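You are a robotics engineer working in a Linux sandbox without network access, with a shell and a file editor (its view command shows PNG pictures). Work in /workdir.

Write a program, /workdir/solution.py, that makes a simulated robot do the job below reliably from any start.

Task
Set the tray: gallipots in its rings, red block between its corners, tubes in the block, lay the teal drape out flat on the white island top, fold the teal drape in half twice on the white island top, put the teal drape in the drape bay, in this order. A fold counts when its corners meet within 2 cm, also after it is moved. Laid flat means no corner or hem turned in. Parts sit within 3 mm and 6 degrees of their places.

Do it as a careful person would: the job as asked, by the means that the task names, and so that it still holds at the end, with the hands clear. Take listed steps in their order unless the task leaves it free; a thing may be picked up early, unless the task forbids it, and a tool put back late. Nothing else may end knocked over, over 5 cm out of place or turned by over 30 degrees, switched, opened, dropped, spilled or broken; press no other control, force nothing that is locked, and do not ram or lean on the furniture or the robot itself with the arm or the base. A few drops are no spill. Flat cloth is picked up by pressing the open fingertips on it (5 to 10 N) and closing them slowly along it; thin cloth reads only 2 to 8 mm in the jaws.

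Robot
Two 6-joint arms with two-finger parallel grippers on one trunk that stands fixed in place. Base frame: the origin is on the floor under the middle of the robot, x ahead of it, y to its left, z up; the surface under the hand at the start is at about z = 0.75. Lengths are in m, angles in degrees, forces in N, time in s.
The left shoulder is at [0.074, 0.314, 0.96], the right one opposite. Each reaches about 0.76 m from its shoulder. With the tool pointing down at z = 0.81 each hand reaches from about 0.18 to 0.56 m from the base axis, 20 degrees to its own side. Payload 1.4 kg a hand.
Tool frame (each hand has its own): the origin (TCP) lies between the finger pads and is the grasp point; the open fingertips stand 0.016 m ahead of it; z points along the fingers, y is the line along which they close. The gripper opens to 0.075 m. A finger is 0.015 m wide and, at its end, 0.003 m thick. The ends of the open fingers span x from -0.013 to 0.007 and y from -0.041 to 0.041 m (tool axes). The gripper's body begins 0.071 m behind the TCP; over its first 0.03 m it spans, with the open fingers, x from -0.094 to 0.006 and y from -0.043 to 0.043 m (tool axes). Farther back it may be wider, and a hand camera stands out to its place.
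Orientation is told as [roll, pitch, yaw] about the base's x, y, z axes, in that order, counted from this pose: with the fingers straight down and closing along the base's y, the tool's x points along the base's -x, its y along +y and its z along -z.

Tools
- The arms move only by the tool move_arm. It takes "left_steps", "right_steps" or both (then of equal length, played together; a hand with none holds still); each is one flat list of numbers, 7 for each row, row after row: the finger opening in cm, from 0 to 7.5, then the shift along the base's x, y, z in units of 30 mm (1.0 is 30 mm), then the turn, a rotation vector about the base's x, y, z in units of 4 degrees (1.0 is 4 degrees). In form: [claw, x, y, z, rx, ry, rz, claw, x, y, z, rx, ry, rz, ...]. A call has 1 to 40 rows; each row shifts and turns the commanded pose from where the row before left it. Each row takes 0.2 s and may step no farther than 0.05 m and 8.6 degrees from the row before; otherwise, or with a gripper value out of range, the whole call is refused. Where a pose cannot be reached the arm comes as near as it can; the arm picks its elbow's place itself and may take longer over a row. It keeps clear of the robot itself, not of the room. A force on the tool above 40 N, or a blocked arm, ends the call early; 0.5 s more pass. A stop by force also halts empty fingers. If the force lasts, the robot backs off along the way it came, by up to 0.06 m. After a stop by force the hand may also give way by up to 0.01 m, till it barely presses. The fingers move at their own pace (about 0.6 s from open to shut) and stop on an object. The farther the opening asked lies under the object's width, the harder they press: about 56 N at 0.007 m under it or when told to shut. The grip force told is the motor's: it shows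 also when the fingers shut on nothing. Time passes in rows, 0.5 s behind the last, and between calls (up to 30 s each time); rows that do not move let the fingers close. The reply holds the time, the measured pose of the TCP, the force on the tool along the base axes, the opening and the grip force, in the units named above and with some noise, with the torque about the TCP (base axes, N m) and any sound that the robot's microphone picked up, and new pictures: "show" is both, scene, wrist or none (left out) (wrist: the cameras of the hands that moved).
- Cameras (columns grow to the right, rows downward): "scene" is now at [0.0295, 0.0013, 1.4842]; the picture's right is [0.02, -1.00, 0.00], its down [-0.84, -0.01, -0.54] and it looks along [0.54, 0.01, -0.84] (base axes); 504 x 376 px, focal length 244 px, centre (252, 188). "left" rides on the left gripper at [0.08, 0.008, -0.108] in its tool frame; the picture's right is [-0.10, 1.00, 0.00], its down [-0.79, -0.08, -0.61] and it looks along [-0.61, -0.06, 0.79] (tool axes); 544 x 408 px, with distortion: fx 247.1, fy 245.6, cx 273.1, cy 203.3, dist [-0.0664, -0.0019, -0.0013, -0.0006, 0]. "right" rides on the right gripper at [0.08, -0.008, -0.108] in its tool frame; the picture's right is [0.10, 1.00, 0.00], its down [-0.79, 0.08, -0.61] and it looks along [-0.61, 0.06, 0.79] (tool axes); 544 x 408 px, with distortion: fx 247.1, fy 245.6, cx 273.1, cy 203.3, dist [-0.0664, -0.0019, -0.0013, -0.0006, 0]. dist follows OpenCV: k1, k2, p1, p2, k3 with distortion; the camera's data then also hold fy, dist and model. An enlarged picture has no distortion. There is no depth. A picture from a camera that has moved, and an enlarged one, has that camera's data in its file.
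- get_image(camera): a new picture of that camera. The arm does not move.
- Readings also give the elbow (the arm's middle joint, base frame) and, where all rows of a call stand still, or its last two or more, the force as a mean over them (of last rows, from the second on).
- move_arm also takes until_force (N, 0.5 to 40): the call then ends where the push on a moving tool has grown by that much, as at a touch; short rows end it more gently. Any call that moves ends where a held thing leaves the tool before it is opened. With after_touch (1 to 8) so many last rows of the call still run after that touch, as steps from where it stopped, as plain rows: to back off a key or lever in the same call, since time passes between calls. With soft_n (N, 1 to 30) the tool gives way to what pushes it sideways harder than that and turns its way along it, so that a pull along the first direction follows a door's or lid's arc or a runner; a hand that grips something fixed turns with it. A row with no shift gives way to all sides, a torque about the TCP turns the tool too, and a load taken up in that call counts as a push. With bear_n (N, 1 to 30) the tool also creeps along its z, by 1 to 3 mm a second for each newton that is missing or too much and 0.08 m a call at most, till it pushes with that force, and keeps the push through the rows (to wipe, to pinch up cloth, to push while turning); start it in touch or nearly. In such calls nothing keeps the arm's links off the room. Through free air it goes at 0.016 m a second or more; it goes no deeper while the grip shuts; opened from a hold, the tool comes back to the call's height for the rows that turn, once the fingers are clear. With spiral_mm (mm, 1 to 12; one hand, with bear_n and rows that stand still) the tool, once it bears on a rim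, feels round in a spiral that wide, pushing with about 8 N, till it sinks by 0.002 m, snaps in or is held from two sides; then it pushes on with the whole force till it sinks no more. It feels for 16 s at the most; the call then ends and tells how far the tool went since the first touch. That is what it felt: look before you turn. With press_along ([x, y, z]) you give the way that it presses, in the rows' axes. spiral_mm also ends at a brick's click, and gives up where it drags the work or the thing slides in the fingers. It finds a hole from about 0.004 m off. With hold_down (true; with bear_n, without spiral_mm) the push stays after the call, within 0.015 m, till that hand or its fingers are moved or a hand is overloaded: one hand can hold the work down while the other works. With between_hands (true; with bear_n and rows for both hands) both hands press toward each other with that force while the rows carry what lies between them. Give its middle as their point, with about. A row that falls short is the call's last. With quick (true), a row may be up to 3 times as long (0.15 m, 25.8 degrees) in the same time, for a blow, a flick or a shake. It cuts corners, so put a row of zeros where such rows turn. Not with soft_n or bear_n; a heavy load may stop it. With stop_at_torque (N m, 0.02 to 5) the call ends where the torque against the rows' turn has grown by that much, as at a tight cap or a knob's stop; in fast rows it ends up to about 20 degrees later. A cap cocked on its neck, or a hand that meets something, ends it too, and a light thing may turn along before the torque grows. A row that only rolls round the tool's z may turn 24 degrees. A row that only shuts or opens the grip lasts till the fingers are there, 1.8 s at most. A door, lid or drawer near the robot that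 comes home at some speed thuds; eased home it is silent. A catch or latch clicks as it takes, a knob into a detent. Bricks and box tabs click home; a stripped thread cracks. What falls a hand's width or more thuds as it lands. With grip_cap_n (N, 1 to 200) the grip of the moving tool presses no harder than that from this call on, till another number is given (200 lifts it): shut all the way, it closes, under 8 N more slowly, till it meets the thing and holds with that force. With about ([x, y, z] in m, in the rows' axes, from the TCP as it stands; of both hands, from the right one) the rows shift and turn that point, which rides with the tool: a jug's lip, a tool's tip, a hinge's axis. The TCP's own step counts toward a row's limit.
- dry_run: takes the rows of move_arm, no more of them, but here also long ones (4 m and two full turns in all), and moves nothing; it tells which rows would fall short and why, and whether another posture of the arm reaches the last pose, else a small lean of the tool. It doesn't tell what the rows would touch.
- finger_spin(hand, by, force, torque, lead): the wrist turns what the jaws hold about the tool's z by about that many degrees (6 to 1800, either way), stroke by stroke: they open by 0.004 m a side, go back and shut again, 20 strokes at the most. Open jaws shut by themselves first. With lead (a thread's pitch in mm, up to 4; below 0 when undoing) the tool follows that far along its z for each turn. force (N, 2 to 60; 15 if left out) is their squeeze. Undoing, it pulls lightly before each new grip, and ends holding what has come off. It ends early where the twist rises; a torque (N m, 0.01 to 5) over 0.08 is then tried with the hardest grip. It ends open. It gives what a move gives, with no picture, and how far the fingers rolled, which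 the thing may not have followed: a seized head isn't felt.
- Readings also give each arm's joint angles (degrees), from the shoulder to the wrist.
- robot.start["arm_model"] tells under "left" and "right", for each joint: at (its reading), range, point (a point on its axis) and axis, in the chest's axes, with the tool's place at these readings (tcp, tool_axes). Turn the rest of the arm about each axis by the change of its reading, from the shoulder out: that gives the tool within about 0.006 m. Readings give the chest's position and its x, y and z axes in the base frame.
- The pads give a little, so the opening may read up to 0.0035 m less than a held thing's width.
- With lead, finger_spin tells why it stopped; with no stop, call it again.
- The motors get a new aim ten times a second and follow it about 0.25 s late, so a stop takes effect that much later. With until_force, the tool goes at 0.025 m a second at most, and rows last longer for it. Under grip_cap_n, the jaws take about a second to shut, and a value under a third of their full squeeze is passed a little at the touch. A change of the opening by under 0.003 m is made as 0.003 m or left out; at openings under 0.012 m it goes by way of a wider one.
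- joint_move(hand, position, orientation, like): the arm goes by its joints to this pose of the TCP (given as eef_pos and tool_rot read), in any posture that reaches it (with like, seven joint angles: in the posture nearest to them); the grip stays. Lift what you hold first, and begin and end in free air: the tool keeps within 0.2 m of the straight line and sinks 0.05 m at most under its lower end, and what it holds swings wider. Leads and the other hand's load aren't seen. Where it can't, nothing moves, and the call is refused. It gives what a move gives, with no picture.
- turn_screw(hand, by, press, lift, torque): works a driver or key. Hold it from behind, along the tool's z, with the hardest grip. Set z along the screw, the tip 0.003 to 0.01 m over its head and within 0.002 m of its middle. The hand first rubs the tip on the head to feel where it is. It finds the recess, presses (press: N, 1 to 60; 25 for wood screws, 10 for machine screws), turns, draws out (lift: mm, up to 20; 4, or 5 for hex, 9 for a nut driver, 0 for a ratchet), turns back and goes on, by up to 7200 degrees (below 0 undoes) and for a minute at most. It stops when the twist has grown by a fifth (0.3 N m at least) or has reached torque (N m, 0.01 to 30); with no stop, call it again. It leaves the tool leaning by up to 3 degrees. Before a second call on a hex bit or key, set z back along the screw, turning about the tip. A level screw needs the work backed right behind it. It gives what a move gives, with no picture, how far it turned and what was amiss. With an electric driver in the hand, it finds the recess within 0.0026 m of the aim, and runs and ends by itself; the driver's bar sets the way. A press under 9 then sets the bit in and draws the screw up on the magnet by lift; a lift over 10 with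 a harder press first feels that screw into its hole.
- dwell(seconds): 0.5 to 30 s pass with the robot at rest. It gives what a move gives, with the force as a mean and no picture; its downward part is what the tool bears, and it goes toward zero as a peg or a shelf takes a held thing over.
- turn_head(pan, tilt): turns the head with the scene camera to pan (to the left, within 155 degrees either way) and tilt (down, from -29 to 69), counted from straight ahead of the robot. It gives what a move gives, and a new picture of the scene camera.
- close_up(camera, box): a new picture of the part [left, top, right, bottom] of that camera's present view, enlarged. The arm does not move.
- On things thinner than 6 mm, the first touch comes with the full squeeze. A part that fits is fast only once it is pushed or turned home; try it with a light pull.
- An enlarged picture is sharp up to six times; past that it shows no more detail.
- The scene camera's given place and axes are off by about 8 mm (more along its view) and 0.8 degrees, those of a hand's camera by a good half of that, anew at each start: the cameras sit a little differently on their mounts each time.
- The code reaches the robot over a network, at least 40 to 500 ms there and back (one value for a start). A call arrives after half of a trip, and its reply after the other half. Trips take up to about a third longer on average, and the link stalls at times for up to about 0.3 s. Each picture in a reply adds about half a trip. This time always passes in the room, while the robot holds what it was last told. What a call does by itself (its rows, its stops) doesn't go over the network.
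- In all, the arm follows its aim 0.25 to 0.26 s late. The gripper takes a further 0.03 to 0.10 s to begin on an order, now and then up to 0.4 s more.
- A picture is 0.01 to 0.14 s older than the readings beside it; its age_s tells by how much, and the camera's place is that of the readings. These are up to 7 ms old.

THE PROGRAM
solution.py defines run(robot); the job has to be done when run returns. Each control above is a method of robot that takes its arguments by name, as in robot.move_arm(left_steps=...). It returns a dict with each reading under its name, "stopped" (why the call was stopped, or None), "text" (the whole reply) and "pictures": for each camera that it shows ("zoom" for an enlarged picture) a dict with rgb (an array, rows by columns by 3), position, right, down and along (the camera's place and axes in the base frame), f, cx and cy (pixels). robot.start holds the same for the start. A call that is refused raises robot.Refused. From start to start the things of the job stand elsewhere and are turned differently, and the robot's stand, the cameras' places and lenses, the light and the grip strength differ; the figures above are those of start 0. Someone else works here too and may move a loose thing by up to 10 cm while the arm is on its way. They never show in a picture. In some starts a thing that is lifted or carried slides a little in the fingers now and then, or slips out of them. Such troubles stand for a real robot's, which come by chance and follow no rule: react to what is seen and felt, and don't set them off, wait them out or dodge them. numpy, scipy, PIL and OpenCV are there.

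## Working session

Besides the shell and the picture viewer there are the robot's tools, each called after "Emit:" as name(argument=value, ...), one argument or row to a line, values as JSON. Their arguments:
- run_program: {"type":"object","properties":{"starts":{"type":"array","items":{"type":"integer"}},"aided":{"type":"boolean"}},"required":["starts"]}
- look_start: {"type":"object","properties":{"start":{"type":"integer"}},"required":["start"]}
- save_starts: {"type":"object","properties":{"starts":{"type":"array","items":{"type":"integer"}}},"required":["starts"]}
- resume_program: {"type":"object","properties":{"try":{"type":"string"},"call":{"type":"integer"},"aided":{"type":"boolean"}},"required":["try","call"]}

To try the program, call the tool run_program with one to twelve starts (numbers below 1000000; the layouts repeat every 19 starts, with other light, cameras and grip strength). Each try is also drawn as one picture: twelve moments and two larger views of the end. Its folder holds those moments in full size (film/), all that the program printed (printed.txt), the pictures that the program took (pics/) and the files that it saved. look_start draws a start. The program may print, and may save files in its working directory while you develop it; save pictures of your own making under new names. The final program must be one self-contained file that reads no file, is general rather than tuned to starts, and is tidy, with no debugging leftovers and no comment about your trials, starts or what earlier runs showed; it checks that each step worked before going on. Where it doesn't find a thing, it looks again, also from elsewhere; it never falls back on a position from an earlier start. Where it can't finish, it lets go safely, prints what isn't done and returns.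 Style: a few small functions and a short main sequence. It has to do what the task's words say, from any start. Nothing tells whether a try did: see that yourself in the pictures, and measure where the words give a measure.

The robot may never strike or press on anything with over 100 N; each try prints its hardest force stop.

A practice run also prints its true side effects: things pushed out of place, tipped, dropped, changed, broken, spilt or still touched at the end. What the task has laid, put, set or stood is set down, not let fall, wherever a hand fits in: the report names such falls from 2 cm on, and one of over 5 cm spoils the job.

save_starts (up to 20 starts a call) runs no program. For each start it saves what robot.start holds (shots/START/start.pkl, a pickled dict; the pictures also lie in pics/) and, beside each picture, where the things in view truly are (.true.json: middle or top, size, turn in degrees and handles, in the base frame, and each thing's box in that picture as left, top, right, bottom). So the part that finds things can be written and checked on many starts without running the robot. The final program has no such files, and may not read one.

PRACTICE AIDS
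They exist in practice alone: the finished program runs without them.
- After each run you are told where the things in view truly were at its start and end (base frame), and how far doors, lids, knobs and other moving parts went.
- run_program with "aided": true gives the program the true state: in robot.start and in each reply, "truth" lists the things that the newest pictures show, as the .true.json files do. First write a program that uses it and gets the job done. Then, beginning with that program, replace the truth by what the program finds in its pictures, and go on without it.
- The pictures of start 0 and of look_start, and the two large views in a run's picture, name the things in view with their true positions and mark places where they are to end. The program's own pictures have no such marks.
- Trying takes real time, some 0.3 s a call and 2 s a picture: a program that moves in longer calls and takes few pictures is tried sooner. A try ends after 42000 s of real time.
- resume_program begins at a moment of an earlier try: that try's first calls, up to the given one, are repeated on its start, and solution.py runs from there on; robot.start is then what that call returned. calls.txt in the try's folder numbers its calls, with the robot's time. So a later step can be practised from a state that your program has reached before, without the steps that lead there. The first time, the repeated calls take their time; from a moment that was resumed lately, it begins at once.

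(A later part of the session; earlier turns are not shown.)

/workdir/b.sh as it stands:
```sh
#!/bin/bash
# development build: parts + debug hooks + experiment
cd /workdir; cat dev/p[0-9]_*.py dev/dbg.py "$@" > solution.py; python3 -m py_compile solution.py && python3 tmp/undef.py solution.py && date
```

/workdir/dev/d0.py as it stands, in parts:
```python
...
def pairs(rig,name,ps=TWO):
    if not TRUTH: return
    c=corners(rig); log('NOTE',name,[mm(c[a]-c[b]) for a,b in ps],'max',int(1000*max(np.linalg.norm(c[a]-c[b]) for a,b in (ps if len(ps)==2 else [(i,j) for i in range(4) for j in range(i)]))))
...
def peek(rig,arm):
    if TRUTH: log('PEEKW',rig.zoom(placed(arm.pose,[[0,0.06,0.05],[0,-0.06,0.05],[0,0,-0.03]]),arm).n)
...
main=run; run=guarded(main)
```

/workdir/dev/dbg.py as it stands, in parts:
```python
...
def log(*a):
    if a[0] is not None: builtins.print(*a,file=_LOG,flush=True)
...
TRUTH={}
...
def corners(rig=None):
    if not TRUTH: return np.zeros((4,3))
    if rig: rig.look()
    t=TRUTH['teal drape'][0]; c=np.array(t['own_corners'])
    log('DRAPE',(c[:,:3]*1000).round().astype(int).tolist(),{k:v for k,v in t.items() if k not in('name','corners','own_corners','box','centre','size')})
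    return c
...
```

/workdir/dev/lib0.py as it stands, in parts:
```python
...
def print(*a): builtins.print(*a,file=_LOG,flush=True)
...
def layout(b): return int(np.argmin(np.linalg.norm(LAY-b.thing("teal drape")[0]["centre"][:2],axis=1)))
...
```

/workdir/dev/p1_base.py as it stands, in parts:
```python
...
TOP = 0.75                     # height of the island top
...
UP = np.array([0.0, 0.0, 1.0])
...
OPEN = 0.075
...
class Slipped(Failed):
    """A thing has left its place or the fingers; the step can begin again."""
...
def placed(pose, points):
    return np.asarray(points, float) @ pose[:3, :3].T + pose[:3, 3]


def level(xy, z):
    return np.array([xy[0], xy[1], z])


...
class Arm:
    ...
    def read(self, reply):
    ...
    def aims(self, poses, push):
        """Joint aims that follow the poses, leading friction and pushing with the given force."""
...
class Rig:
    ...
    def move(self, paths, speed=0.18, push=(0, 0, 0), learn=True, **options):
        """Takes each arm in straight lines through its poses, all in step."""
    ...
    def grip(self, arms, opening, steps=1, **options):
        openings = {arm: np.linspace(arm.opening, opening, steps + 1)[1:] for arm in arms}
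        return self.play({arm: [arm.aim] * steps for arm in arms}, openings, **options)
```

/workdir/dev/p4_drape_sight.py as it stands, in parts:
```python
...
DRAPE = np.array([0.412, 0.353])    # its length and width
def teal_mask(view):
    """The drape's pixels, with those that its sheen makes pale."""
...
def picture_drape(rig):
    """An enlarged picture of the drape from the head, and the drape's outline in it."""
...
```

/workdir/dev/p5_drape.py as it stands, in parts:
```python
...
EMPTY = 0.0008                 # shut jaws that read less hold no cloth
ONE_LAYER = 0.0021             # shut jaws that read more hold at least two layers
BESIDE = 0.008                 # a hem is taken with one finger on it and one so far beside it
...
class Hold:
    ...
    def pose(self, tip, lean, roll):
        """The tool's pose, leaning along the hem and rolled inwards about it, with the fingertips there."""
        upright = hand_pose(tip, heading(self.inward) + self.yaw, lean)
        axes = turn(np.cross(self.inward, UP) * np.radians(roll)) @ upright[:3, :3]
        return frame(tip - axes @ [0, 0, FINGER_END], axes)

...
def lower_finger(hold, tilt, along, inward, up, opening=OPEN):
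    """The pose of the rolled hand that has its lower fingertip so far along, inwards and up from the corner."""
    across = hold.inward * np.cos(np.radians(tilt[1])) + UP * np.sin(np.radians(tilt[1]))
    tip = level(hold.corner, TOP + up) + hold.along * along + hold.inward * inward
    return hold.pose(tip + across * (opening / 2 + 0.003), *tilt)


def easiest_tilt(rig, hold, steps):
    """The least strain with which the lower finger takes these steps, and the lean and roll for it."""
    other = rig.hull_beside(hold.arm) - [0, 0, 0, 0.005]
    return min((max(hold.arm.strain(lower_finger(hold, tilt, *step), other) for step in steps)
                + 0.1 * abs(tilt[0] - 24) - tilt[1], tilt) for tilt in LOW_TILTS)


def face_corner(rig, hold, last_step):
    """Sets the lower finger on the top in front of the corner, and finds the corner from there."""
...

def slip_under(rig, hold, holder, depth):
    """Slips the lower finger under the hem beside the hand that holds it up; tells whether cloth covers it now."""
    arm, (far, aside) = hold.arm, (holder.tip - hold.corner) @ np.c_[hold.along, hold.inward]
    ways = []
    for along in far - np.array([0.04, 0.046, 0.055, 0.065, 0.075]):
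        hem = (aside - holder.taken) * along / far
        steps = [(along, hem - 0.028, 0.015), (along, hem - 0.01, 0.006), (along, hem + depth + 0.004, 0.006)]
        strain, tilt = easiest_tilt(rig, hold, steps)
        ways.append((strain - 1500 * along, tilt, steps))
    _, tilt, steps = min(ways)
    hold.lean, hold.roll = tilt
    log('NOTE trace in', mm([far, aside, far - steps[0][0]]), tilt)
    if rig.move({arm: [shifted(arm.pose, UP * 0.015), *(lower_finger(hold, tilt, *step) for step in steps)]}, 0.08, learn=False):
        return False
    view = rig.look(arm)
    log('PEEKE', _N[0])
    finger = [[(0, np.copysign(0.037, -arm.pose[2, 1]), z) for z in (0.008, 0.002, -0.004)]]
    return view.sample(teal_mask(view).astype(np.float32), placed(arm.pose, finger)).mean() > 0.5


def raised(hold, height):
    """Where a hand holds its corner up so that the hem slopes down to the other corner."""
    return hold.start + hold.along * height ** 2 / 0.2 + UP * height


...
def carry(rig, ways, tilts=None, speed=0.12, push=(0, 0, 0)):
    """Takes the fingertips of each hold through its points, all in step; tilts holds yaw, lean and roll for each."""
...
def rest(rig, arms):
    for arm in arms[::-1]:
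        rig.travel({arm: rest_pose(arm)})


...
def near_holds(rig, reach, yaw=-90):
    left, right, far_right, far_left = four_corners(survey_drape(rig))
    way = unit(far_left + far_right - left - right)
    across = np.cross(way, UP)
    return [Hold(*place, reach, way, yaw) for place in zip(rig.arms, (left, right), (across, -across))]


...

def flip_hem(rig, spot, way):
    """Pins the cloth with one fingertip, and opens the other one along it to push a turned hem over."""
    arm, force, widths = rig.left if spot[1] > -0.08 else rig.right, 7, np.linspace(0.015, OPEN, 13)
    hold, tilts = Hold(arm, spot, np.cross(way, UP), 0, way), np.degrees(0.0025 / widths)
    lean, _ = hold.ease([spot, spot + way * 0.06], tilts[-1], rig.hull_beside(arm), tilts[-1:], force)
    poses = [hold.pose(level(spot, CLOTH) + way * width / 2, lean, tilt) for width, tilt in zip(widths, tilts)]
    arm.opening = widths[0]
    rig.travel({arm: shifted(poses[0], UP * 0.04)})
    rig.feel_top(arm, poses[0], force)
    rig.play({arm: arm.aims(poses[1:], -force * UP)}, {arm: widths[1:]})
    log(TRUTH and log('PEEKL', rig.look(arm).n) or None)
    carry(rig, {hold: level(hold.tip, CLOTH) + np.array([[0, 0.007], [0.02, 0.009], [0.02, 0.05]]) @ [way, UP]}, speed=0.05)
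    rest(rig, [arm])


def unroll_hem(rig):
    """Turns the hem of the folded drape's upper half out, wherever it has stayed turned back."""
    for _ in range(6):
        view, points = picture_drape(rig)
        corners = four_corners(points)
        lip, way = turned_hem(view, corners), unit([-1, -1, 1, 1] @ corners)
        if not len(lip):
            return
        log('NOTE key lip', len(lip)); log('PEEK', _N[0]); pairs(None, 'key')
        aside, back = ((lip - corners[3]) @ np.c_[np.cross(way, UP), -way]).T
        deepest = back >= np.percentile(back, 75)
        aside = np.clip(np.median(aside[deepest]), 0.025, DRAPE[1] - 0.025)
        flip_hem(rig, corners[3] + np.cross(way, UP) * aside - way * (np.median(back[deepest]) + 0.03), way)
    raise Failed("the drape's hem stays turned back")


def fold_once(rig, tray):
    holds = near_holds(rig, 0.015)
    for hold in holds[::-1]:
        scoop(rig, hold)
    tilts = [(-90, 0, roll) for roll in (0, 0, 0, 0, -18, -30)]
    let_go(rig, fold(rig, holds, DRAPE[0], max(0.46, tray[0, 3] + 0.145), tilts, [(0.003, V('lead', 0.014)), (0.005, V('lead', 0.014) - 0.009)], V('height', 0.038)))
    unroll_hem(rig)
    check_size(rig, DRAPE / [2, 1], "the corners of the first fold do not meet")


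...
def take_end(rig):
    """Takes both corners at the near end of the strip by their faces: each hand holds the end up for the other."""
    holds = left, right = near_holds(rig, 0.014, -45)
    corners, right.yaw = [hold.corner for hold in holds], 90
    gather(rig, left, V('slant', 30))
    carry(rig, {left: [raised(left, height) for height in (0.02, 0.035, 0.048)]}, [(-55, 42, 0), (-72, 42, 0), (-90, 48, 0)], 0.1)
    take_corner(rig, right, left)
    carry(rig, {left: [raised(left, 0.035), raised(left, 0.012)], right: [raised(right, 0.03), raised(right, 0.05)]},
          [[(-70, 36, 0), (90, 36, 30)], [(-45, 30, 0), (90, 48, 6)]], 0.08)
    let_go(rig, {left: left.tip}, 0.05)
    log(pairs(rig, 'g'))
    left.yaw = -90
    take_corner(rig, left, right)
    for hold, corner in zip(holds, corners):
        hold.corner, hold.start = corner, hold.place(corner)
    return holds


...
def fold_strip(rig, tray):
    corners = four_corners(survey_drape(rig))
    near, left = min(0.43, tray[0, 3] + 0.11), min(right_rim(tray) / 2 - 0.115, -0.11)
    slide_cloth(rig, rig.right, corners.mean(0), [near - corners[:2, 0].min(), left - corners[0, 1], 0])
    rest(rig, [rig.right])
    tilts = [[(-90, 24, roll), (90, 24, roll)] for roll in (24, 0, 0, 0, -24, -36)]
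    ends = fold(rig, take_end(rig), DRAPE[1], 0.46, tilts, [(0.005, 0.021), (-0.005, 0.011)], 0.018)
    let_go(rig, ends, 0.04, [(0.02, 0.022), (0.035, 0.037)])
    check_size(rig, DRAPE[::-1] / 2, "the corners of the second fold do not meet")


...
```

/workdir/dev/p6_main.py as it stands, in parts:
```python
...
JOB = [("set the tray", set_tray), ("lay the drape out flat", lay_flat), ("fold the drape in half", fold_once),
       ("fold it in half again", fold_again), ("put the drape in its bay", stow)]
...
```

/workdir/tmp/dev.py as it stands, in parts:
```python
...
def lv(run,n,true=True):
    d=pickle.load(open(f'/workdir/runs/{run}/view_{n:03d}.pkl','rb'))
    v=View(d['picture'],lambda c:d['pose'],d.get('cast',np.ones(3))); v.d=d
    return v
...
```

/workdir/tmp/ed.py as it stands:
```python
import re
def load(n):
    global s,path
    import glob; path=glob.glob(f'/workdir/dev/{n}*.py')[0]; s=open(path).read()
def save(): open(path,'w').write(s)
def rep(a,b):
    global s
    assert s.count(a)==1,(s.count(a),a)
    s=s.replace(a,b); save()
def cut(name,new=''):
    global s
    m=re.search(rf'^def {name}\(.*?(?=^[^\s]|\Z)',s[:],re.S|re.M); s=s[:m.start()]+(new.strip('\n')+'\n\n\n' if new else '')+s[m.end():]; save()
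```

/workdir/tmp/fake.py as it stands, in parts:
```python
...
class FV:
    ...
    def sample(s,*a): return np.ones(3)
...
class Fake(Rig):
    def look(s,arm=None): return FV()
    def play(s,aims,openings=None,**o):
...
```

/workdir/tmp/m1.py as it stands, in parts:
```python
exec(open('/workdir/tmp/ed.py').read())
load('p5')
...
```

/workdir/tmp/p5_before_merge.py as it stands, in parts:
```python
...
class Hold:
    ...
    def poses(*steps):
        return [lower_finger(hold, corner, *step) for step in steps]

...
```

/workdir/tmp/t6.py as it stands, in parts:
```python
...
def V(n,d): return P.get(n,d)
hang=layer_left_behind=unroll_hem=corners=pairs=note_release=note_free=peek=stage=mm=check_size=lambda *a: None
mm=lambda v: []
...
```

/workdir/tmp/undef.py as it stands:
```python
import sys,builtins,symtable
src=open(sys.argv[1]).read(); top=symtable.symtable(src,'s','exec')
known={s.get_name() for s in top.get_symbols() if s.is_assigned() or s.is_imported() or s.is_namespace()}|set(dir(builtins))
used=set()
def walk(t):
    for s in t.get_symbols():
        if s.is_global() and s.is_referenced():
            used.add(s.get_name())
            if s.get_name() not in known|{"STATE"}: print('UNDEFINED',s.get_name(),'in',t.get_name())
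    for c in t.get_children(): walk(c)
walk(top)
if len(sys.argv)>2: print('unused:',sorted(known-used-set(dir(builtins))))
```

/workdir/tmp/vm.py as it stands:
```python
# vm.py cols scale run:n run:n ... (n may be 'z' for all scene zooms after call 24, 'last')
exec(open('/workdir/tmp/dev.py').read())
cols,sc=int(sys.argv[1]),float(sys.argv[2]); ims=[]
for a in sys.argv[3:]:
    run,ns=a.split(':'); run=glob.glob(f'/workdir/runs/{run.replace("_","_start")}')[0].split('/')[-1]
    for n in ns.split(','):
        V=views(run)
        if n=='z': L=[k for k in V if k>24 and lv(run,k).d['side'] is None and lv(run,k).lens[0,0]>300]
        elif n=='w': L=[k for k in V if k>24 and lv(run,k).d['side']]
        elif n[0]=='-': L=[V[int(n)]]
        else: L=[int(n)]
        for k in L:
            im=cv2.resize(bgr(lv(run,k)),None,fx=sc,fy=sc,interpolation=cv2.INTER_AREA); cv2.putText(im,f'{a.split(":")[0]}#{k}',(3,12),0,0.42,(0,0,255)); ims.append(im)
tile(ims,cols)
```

View /workdir/tmp/m.png

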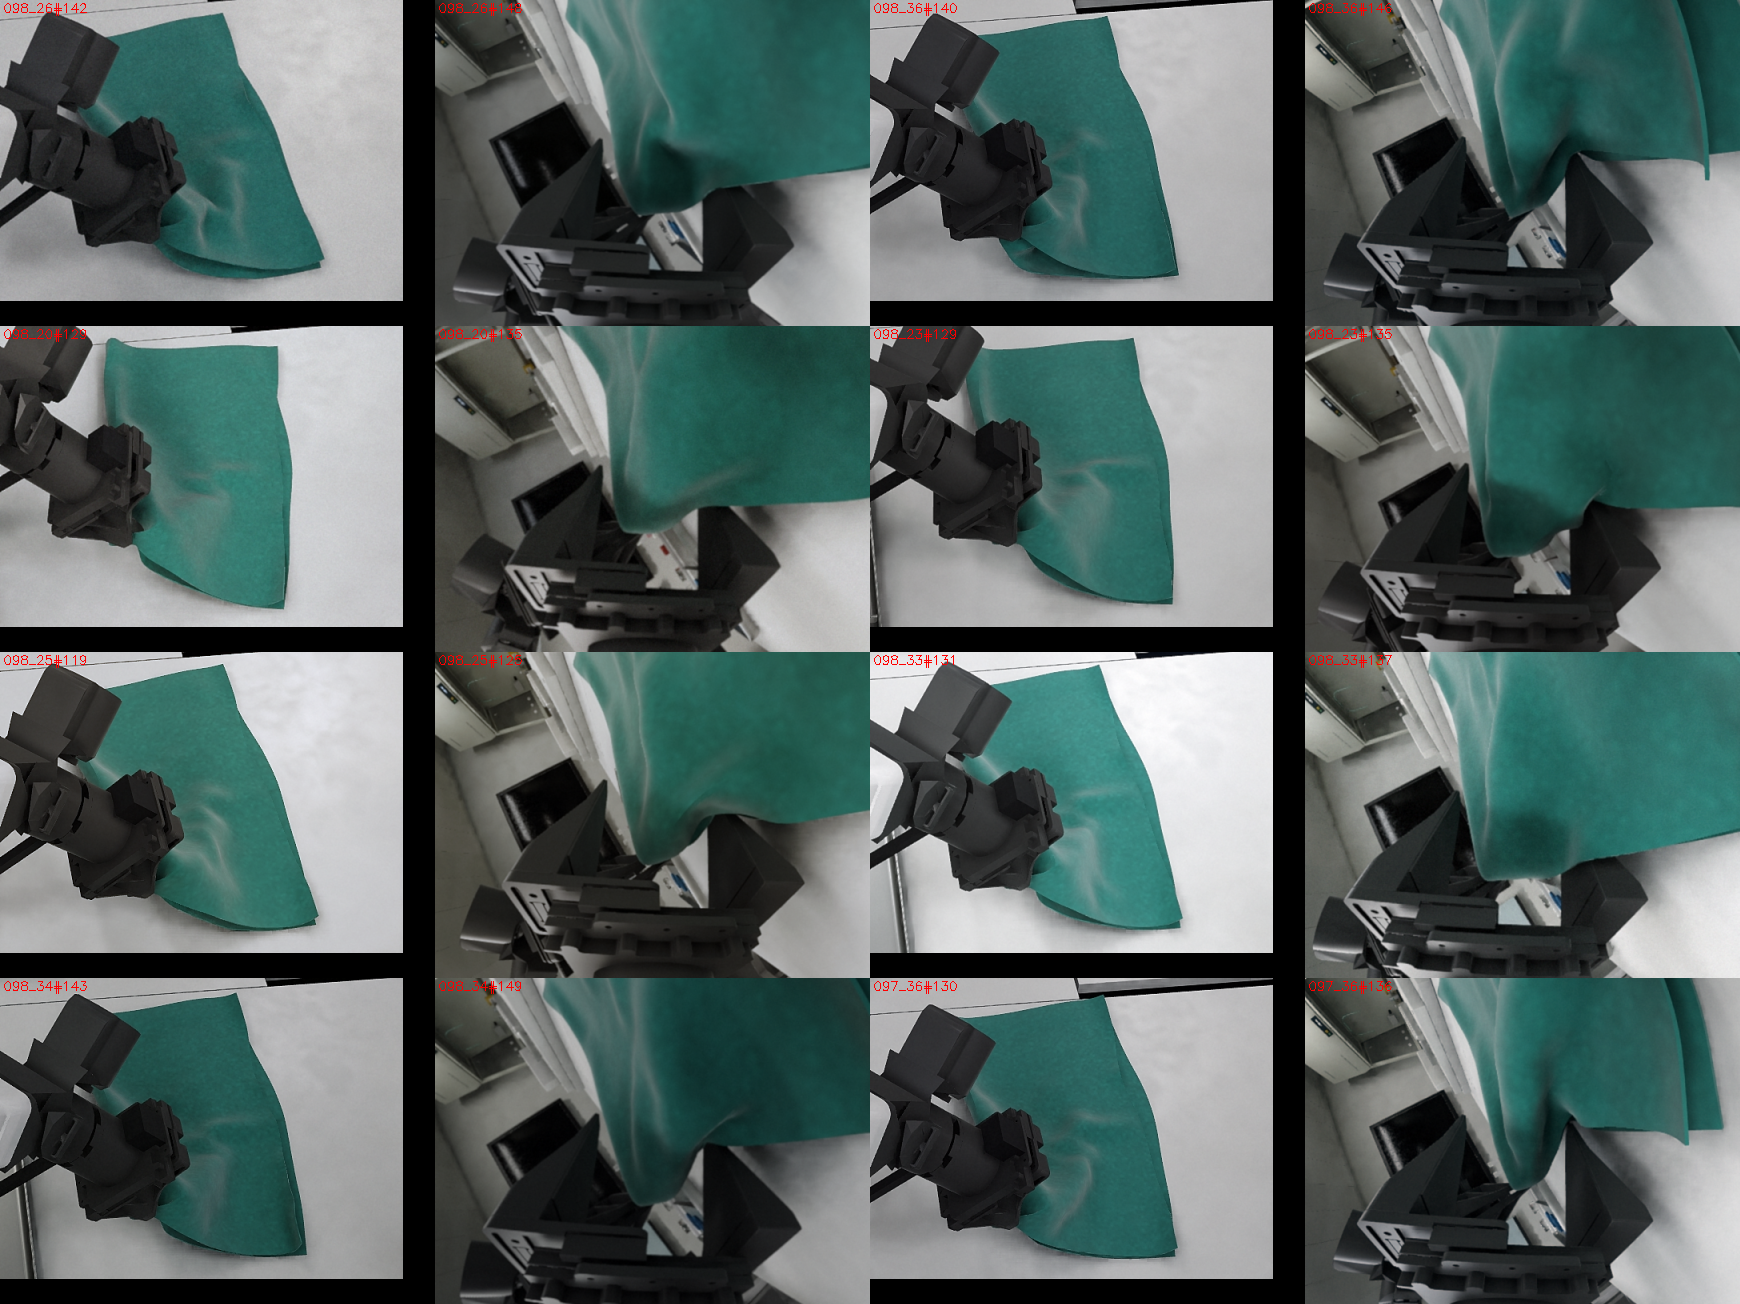

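```bash
cd /workdir && grep -E "PEEK|NOTE (trace|key traced)" runs/098_start26/log.txt | tail -24 | tr '\n' ';'; echo; grep -E "PEEK|NOTE (trace|key traced)" runs/098_start20/log.txt | tail -20 | tr '\n' ';'; tail -8 runs/098_start36/log.txt | cut -c1-200
```

```text
PEEK 97;PEEKL 102;PEEK 108;PEEK 142;NOTE trace r (24, 54) [433, -265];NOTE trace in [168, 38, 40] (36, 54);PEEKE 148;PEEKC 150;NOTE key traced r 0.0017;PEEKW 152;PEEK 158;NOTE trace r (30, 54) [402, -278];NOTE trace in [166, 52, 40] (36, 54);PEEKE 164;PEEKC 166;NOTE key traced r 0.0025;PEEKW 168;PEEK 178;NOTE trace l (24, 54) [421, -117];NOTE trace in [125, 11, 46] (36, 54);PEEKE 184;PEEKC 186;NOTE key traced l 0.0064;PEEKW 188;
PEEK 129;NOTE trace r (12, 54) [384, -248];NOTE trace in [167, 42, 40] (36, 54);PEEKE 135;PEEKC 137;NOTE key traced r 0.0025;PEEKW 139;PEEK 149;NOTE trace l (24, 54) [389, -92];NOTE trace in [134, 48, 40] (36, 54);PEEKE 155;PEEK 160;NOTE trace l (24, 54) [387, -117];NOTE trace in [112, 42, 40] (36, 54);PEEKE 166;PEEKC 168;NOTE key traced l 0.0025;PEEKW 170;PEEK 190;PEEK 242;NOTE t [[-3, -10, 6], [2, 5, 27]] max 27
NOTE FAILED Failed("a place is out of the right arm's reach") [('run', 1782), ('fold_again', 1717), ('fold_strip', 1726), ('take_end', 1702), ('take_corner', 1452), ('move', 411), ('aims', 286)]
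#152 move_arm t=338.1 | l n=3 at [ 0.4231 -0.1189  0.7767] err [-3.6  2.1 -3.3][ 0.   0.1  0.3  0.5 -0.2  0.1] F[0.3 0.4 0.4] w=0.0027 g=10.5 
#153 move_arm t=339.6 | l n=1 at [ 0.4235 -0.1202  0.7768] err [-3.2  0.9 -3.2][ 0.1  0.1  0.5 -0.1 -0.4  0.2] F[ 1.2 -0.4  1.4] w=0.075 g=0.0 
#154 move_arm t=341.5 | r n=5 at [ 0.37   -0.3208  0.8631] err [ 3.3 -4.5  1.4][-0.7  0.7 -0.5 -0.7 -0.1  0.1] F[ 0.7  1.8 -3.5] w=0.0198 g=0.1 
#155 move_arm t=348.2 | r n=29 at [ 0.171  -0.5308  0.9404] err [ 0.9 -0.9  0.4][ 0.6 -0.  -0.1 -0.2  0.8  0.2] F[-0.6  2.7 -1.6] w=0.0198 g=0.1 
#156 move_arm t=350.1 | l n=5 at [ 0.4227 -0.0811  0.8647] err [-1.7 -0.2 -2.1][ 0.1  0.2  0.   0.2 -0.  -0.4] F[ 0.5 -0.8 -3.2] w=0.075 g=0.1 
#157 move_arm t=356.5 | l n=27 at [0.1704 0.5364 0.9387] err [ 0.5  6.4 -1.2][-0.3  0.4 -0.3 -1.1  0.3 -0.2] F[2.5 4.9 1. ] w=0.075 g=0.1 
```

```bash
cd /workdir && python3 tmp/vm.py 5 0.62 098_26:158,164,168,178,182,184,186,188 098_20:139,149,153,155,160,166,168,170,190 098_29:151,181 098_33:151
```

```text
(no output)
```

View /workdir/tmp/m.png

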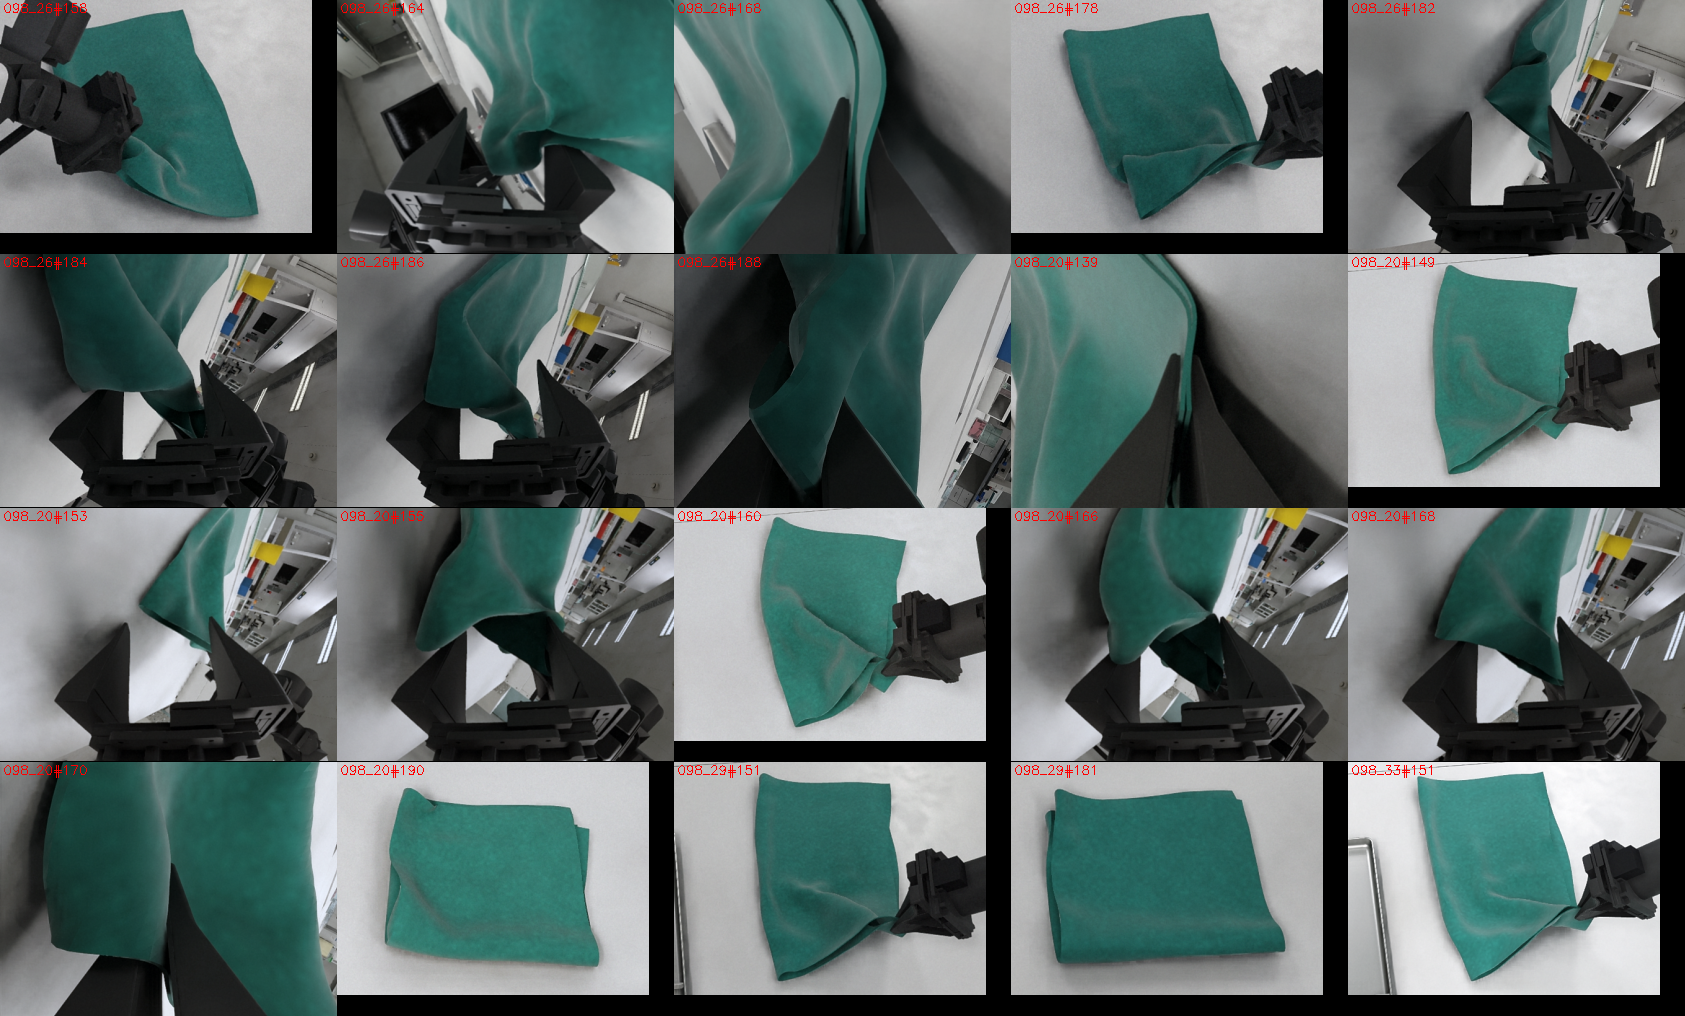

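```bash
cd /workdir && python3 tmp/vm.py 4 0.8 098_21:178,223 098_23:179,228 098_25:169,213 098_29:181,226 098_33:181,229 098_34:193,237; cat > tmp/cov.py <<'EOF'
exec(open('/workdir/tmp/dev.py').read())
import re
for d in sorted(glob.glob(f'/workdir/runs/{sys.argv[1]}_*')):
    run=d.split('/')[-1]; out=[]
    for n in re.findall(r'PEEKE (\d+)',open(d+'/log.txt').read()):
        v=lv(run,int(n)); M=teal_mask(v).astype(np.float32); s=''
        for z in (0.014,0.008,0.002,-0.004,-0.01,-0.016,-0.022):
            t=placed(v.d['tool'],[[[0,np.copysign(y,-v.d['tool'][2,1]),z] for y in np.arange(0.035,0.046,0.001)]])
            s+='#' if v.sample(M,t).min()>0.5 else '.'
        out.append(v.d['side'][0]+' '+s)
    print(run,out)
EOF
python3 tmp/cov.py 098; python3 tmp/cov.py 097
```

```text
098_start20 ['r ######.', 'l #......', 'l #######']
098_start21 ['r ######.', 'l ######.']
098_start23 ['r #####..', 'l #######']
098_start25 ['r ####...', 'l #######']
098_start26 ['r #######', 'r #######', 'l #####..']
098_start28 []
098_start29 ['r #####..', 'l ##.....']
098_start30 []
098_start33 ['r #######', 'l #######']
098_start34 ['r ####...', 'l #######']
098_start35 []
098_start36 ['r #......']
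097_start20 ['l ######.', 'r #######']
097_start21 ['r #######', 'l #######']
097_start23 ['l ######.']
097_start25 ['l ####...', 'r #######']
097_start26 ['r ######.', 'l #######']
097_start28 ['l ####...']
097_start29 ['l ######.', 'r #######']
097_start30 ['l #######', 'r #######']
097_start33 []
097_start34 ['l #######', 'r #######']
097_start35 ['l ######.', 'r #######']
097_start36 ['r .......', 'l #######']
```

View /workdir/tmp/m.png

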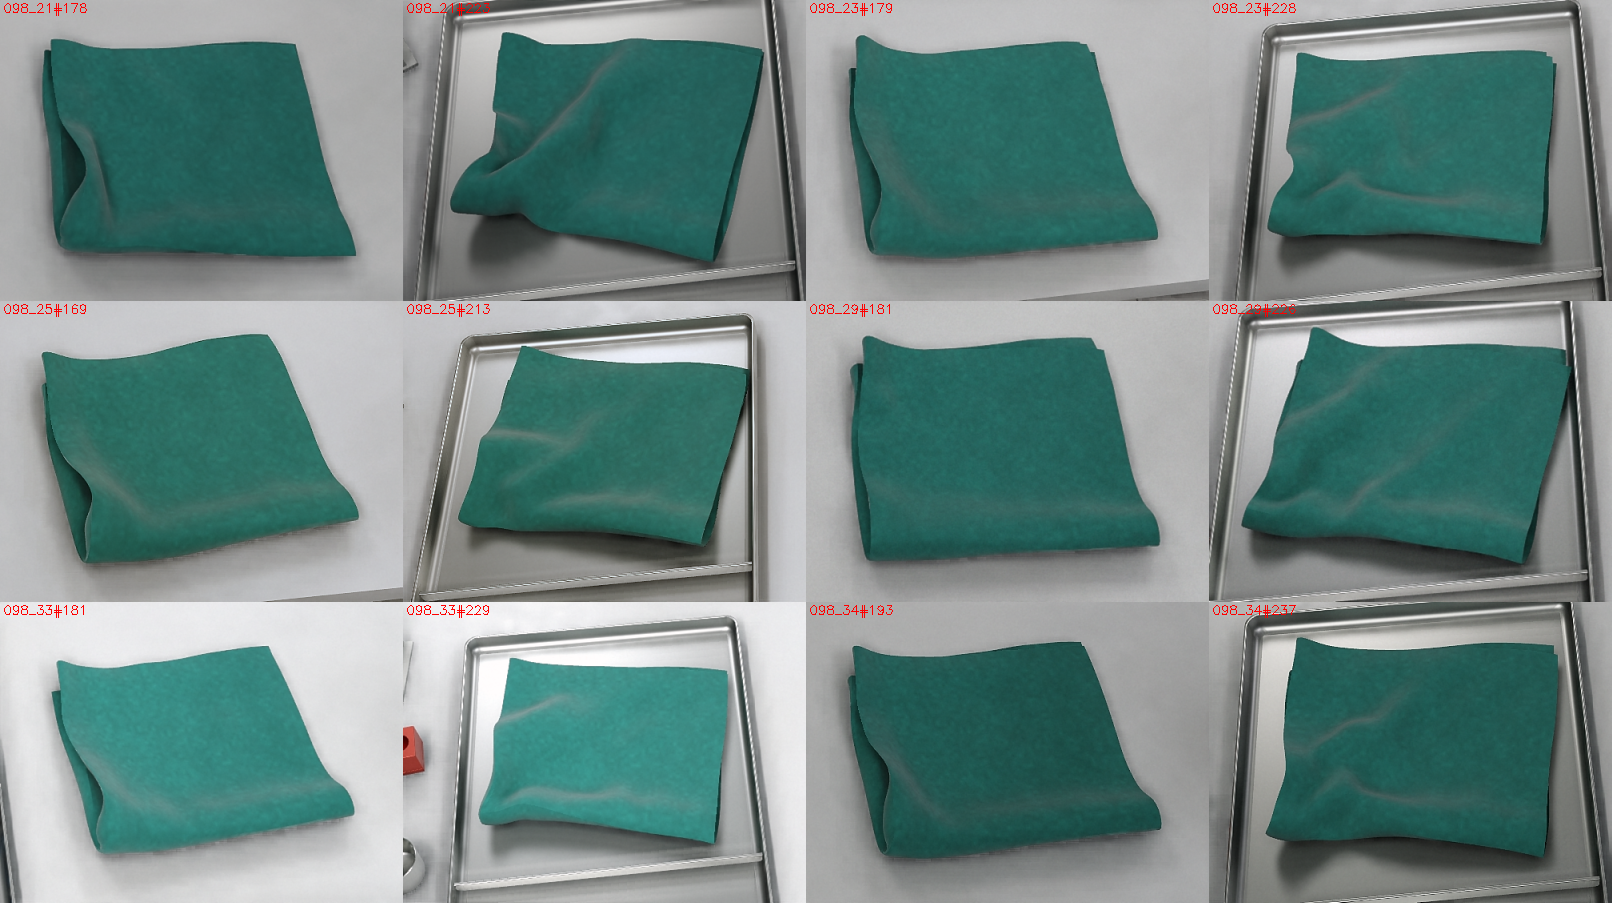

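```bash
cd /workdir && cat > tmp/m2.py <<'EOF'
exec(open('/workdir/tmp/ed.py').read())
load('p5')
rep('''    finger = [[(0, np.copysign(0.037, -arm.pose[2, 1]), z) for z in (0.008, 0.002, -0.004)]]
    return view.sample(teal_mask(view).astype(np.float32), placed(arm.pose, finger)).mean() > 0.5
''','''    finger = [[(0, np.copysign(y, -arm.pose[2, 1]), 0.008) for y in np.linspace(0.035, 0.045, 11)]]
    return view.sample(teal_mask(view).astype(np.float32), placed(arm.pose, finger)).min() > 0.5
''')
rep("def slip_under(rig, hold, holder, depth):","def slip_under(rig, hold, holder, depth, space):")
rep("far - np.array([0.04, 0.046, 0.055, 0.065, 0.075]):","far - space - np.array([0, 0.006, 0.015, 0.025, 0.035]):")
cut('take_corner','''
def run_to_corner(rig, hold, steps):
    """Runs the lower finger along under the hem, and shuts the jaws on the corner; tells whether they hold two layers."""
    arm, (_, tilt) = hold.arm, easiest_tilt(rig, hold, [steps[0], steps[-1]])
    halfway = lower_finger(hold, np.mean([tilt, (hold.lean, hold.roll)], 0), 0.06, steps[0][1] + 0.006, 0.001)
    poses, (hold.lean, hold.roll) = [lower_finger(hold, tilt, *step) for step in steps], tilt
    if rig.move({arm: [halfway, poses[0]]}, speed=0.05, push=-1.5 * UP):
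        return False
    log(TRUTH and log('PEEKC', rig.look(arm).n) or None)
    if rig.play({arm: arm.aims(poses, np.zeros(3))}, {arm: [step[3] for step in steps]}):
        rig.grip([arm], 0)
    log('NOTE key traced', arm.side[0], arm.width); peek(rig, arm); pairs(rig, 't')
    return TWO_LAYERS[0] < arm.width < TWO_LAYERS[1]


def take_corner(rig, hold, holder, lift, space):
    """Takes a corner by its faces, while the other hand holds the hem up so high and so far from where the finger enters."""
    for height, depth in ((lift, 0.028), (lift + 0.008, 0.032)):
        steps = [(0.02, depth, 0.007 * (1 - width / OPEN), width) for width in (*np.arange(OPEN, 0.012, -0.01), 0)]
        carry(rig, {holder: [raised(holder, height)]}, speed=0.08)
        face_corner(rig, hold, steps[-1])
        if slip_under(rig, hold, holder, depth, space) and run_to_corner(rig, hold, steps):
            hold.reach, hold.taken, hold.start = 0.023, 0.014, level(hold.tip, TOP)
            return
        log('NOTE key missed')
        hold.arm.opening = max(hold.arm.opening, 0.02)
        carry(rig, {hold: hold.tip + np.array([[0, 0.005], [0.045, 0.01], [0.045, 0.07]]) @ [-hold.inward, UP]}, speed=0.06)
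        rest(rig, [hold.arm])
    raise Slipped("the drape's corner could not be taken between the fingers")
''')
rep("ONE_LAYER = 0.0021             # shut jaws that read more hold at least two layers","TWO_LAYERS = (0.00205, 0.0036)  # what they read on two flat layers")
rep("    take_corner(rig, right, left)\n","    take_corner(rig, right, left, V('lift', 0.055), 0.04)\n")
rep("    take_corner(rig, left, right)\n","    take_corner(rig, left, right, 0.044, 0.048)\n")
rep("{left: [raised(left, 0.035), raised(left, 0.012)], right: [raised(right, 0.03), raised(right, 0.05)]},","{left: [raised(left, 0.035), raised(left, 0.012) - left.inward * 0.008],\n                right: [raised(right, 0.025), raised(right, 0.04)]},")
rep("near_holds(rig, 0.014, -45)","near_holds(rig, 0.012, -45)")
rep("[(0.005, 0.021), (-0.005, 0.011)]","[(0.005, 0.028), (-0.004, 0.015)]")
rep("def flip_hem(rig, spot, way):","def flip_hem(rig, spot, way, clear):")
rep("np.degrees(0.0025 / widths)","np.degrees(clear / widths)")
rep('''    for _ in range(6):
        view, points = picture_drape(rig)''','''    for share, clear in ((30, 0.0015), (85, 0.0008), (50, 0.0003), (15, 0), (70, -0.0005), (30, -0.001), (None, None)):
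        view, points = picture_drape(rig)''')
rep('''        aside, back = ((lip - corners[3]) @ np.c_[np.cross(way, UP), -way]).T
        deepest = back >= np.percentile(back, 75)
        aside = np.clip(np.median(aside[deepest]), 0.025, DRAPE[1] - 0.025)
        flip_hem(rig, corners[3] + np.cross(way, UP) * aside - way * (np.median(back[deepest]) + 0.03), way)
''','''        if share:
            asides, backs = ((lip - corners[3]) @ np.c_[np.cross(way, UP), -way]).T
            aside = np.percentile(asides, share, method="nearest")
            back = np.percentile(backs[np.abs(asides - aside) < 0.02], 85) + 0.028
            flip_hem(rig, corners[3] + np.cross(way, UP) * np.clip(aside, 0.025, DRAPE[1] - 0.025) - way * back, way, clear)
''')
rep("    tilts = [(-90, 0, roll) for roll in (0, 0, 0, 0, -18, -30)]\n","    tilts = [(-90, 0, 0)] * 4 + [[(-90, V('lean', 30), roll), (-90, 0, roll)] for roll in (-18, -30)]\n")
rep("[(0.003, V('lead', 0.014)), (0.005, V('lead', 0.014) - 0.009)], V('height', 0.038)))","[(0.003, V('lead', 0.009)), (0.005, V('lead', 0.009) - 0.009)], V('height', 0.03)))")
EOF
python3 tmp/m2.py && cat > dev/e40.py <<'EOF'
JOB[0]=('x',set_tubes); P['play']=0.04
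@guarded
def run(robot):
    if layout(robot)%2: P.update(height=0.024,lead=0.005)
    log('NOTE key V',len(P)); main(robot)
EOF
sed -i 's/^hang=layer_left_behind=unroll_hem=corners=pairs=note_release=/note_release=lambda rig,ends: print([h.arm.pose[:3,2].round(2) for h in ends],end="")\nhang=layer_left_behind=unroll_hem=corners=pairs=/' tmp/t6.py; python3 tmp/t6.py fold1 fold2; PP="{'lean':42}" python3 tmp/t6.py fold1; grep -h "NOTE press left" runs/098_start{28,34,23,30}/log.txt
```

```text
 036_start14 (0.428, 0.08)
[array([-0.18, -0.5 , -0.85]), array([-0.31, -0.  , -0.95])]   fold1 ok 0.9s
l 30 r (24, 54) [] [] (36, 54) [array([ 0.31, -0.39, -0.87])]l (24, 54) [] [] (36, 54) [array([ 0.15, -0.42, -0.89]), array([-0.33,  0.44, -0.83])]   fold2 ok 3.9s

 036_start5 (0.478, 0.13)
[array([-0.18, -0.5 , -0.85]), array([-0.31, -0.  , -0.95])]   fold1 ok 0.6s
l 30 r (24, 54) [] [] (36, 54) [array([ 0.31, -0.39, -0.87])]l (24, 54) [] [] (36, 54) [array([ 0.05, -0.41, -0.91]), array([-0.33,  0.44, -0.83])]   fold2 ok 3.6s

 036_start17 (0.428, 0.23)
[array([-0.43, -0.5 , -0.75]), array([-0.41,  0.  , -0.91])]   fold1 ok 0.5s
l 30 r (24, 54) [] [] (36, 54) [array([ 0.31, -0.39, -0.87])]l (24, 54) [] [] (36, 54) [array([ 0.05, -0.41, -0.91]), array([-0.33,  0.44, -0.83])]   fold2 ok 3.5s

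 036_start5 (0.478, 0.23)
[array([-0.27, -0.5 , -0.82]), array([-0.31,  0.  , -0.95])]   fold1 ok 0.5s
l 30 r (24, 54) [] [] (36, 54) [array([ 0.31, -0.39, -0.87])]l (24, 54) [] [] (36, 54) [array([ 0.05, -0.41, -0.91]), array([-0.33,  0.44, -0.83])]   fold2 ok 3.6s

 036_start14 (0.428, 0.08)
[array([-0.3 , -0.67, -0.68]), array([-0.31, -0.  , -0.95])]   fold1 ok 0.8s

 036_start5 (0.478, 0.13)
[array([-0.23, -0.67, -0.71]), array([-0.31, -0.  , -0.95])]   fold1 ok 0.6s

 036_start17 (0.428, 0.23)
[array([-0.37, -0.67, -0.64]), array([-0.41,  0.  , -0.91])]   fold1 ok 0.5s

 036_start5 (0.478, 0.23)
[array([-0.37, -0.67, -0.64]), array([-0.31,  0.  , -0.95])]   fold1 ok 0.5s
NOTE press left -0.0087 lean 42 off -0.0007 J3 59
NOTE press left -0.0 lean 36 off 0.0006 J3 50
NOTE press left 0.0044 lean 0 off -0.0009 J3 55
NOTE press left 0.0005 lean 0 off 0.0014 J3 54
NOTE press left 0.0002 lean 30 off -0.0007 J3 47
NOTE press left 0.0048 lean 0 off -0.0011 J3 55
NOTE press left 0.0004 lean 0 off -0.0027 J3 54
NOTE press left -0.0087 lean 18 off -0.0002 J3 53
NOTE press left -0.0003 lean 18 off -0.0005 J3 55
NOTE press left 0.0023 lean 0 off -0.0023 J3 76
NOTE press left -0.0058 lean 0 off -0.0035 J3 54
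NOTE press left -0.0005 lean 0 off -0.0018 J3 54
NOTE press left -0.0003 lean 0 off -0.0001 J3 104
```

```bash
cd /workdir && PP="{'lean':18}" python3 tmp/t6.py fold1; sed -i 's/lead=0.005)/lead=0.005,lean=18)/' dev/e40.py; ./b.sh dev/d0.py dev/e40.py
```

```text
 036_start14 (0.428, 0.08)
[array([ 0.1 , -0.31, -0.95]), array([-0.31, -0.  , -0.95])]   fold1 ok 0.9s

 036_start5 (0.478, 0.13)
[array([ 0.  , -0.31, -0.95]), array([-0.31, -0.  , -0.95])]   fold1 ok 0.7s

 036_start17 (0.428, 0.23)
[array([-0.39, -0.31, -0.87]), array([-0.41,  0.  , -0.91])]   fold1 ok 0.5s

 036_start5 (0.478, 0.23)
[array([-0.2 , -0.31, -0.93]), array([-0.31,  0.  , -0.95])]   fold1 ok 0.5s
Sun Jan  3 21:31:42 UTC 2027
```

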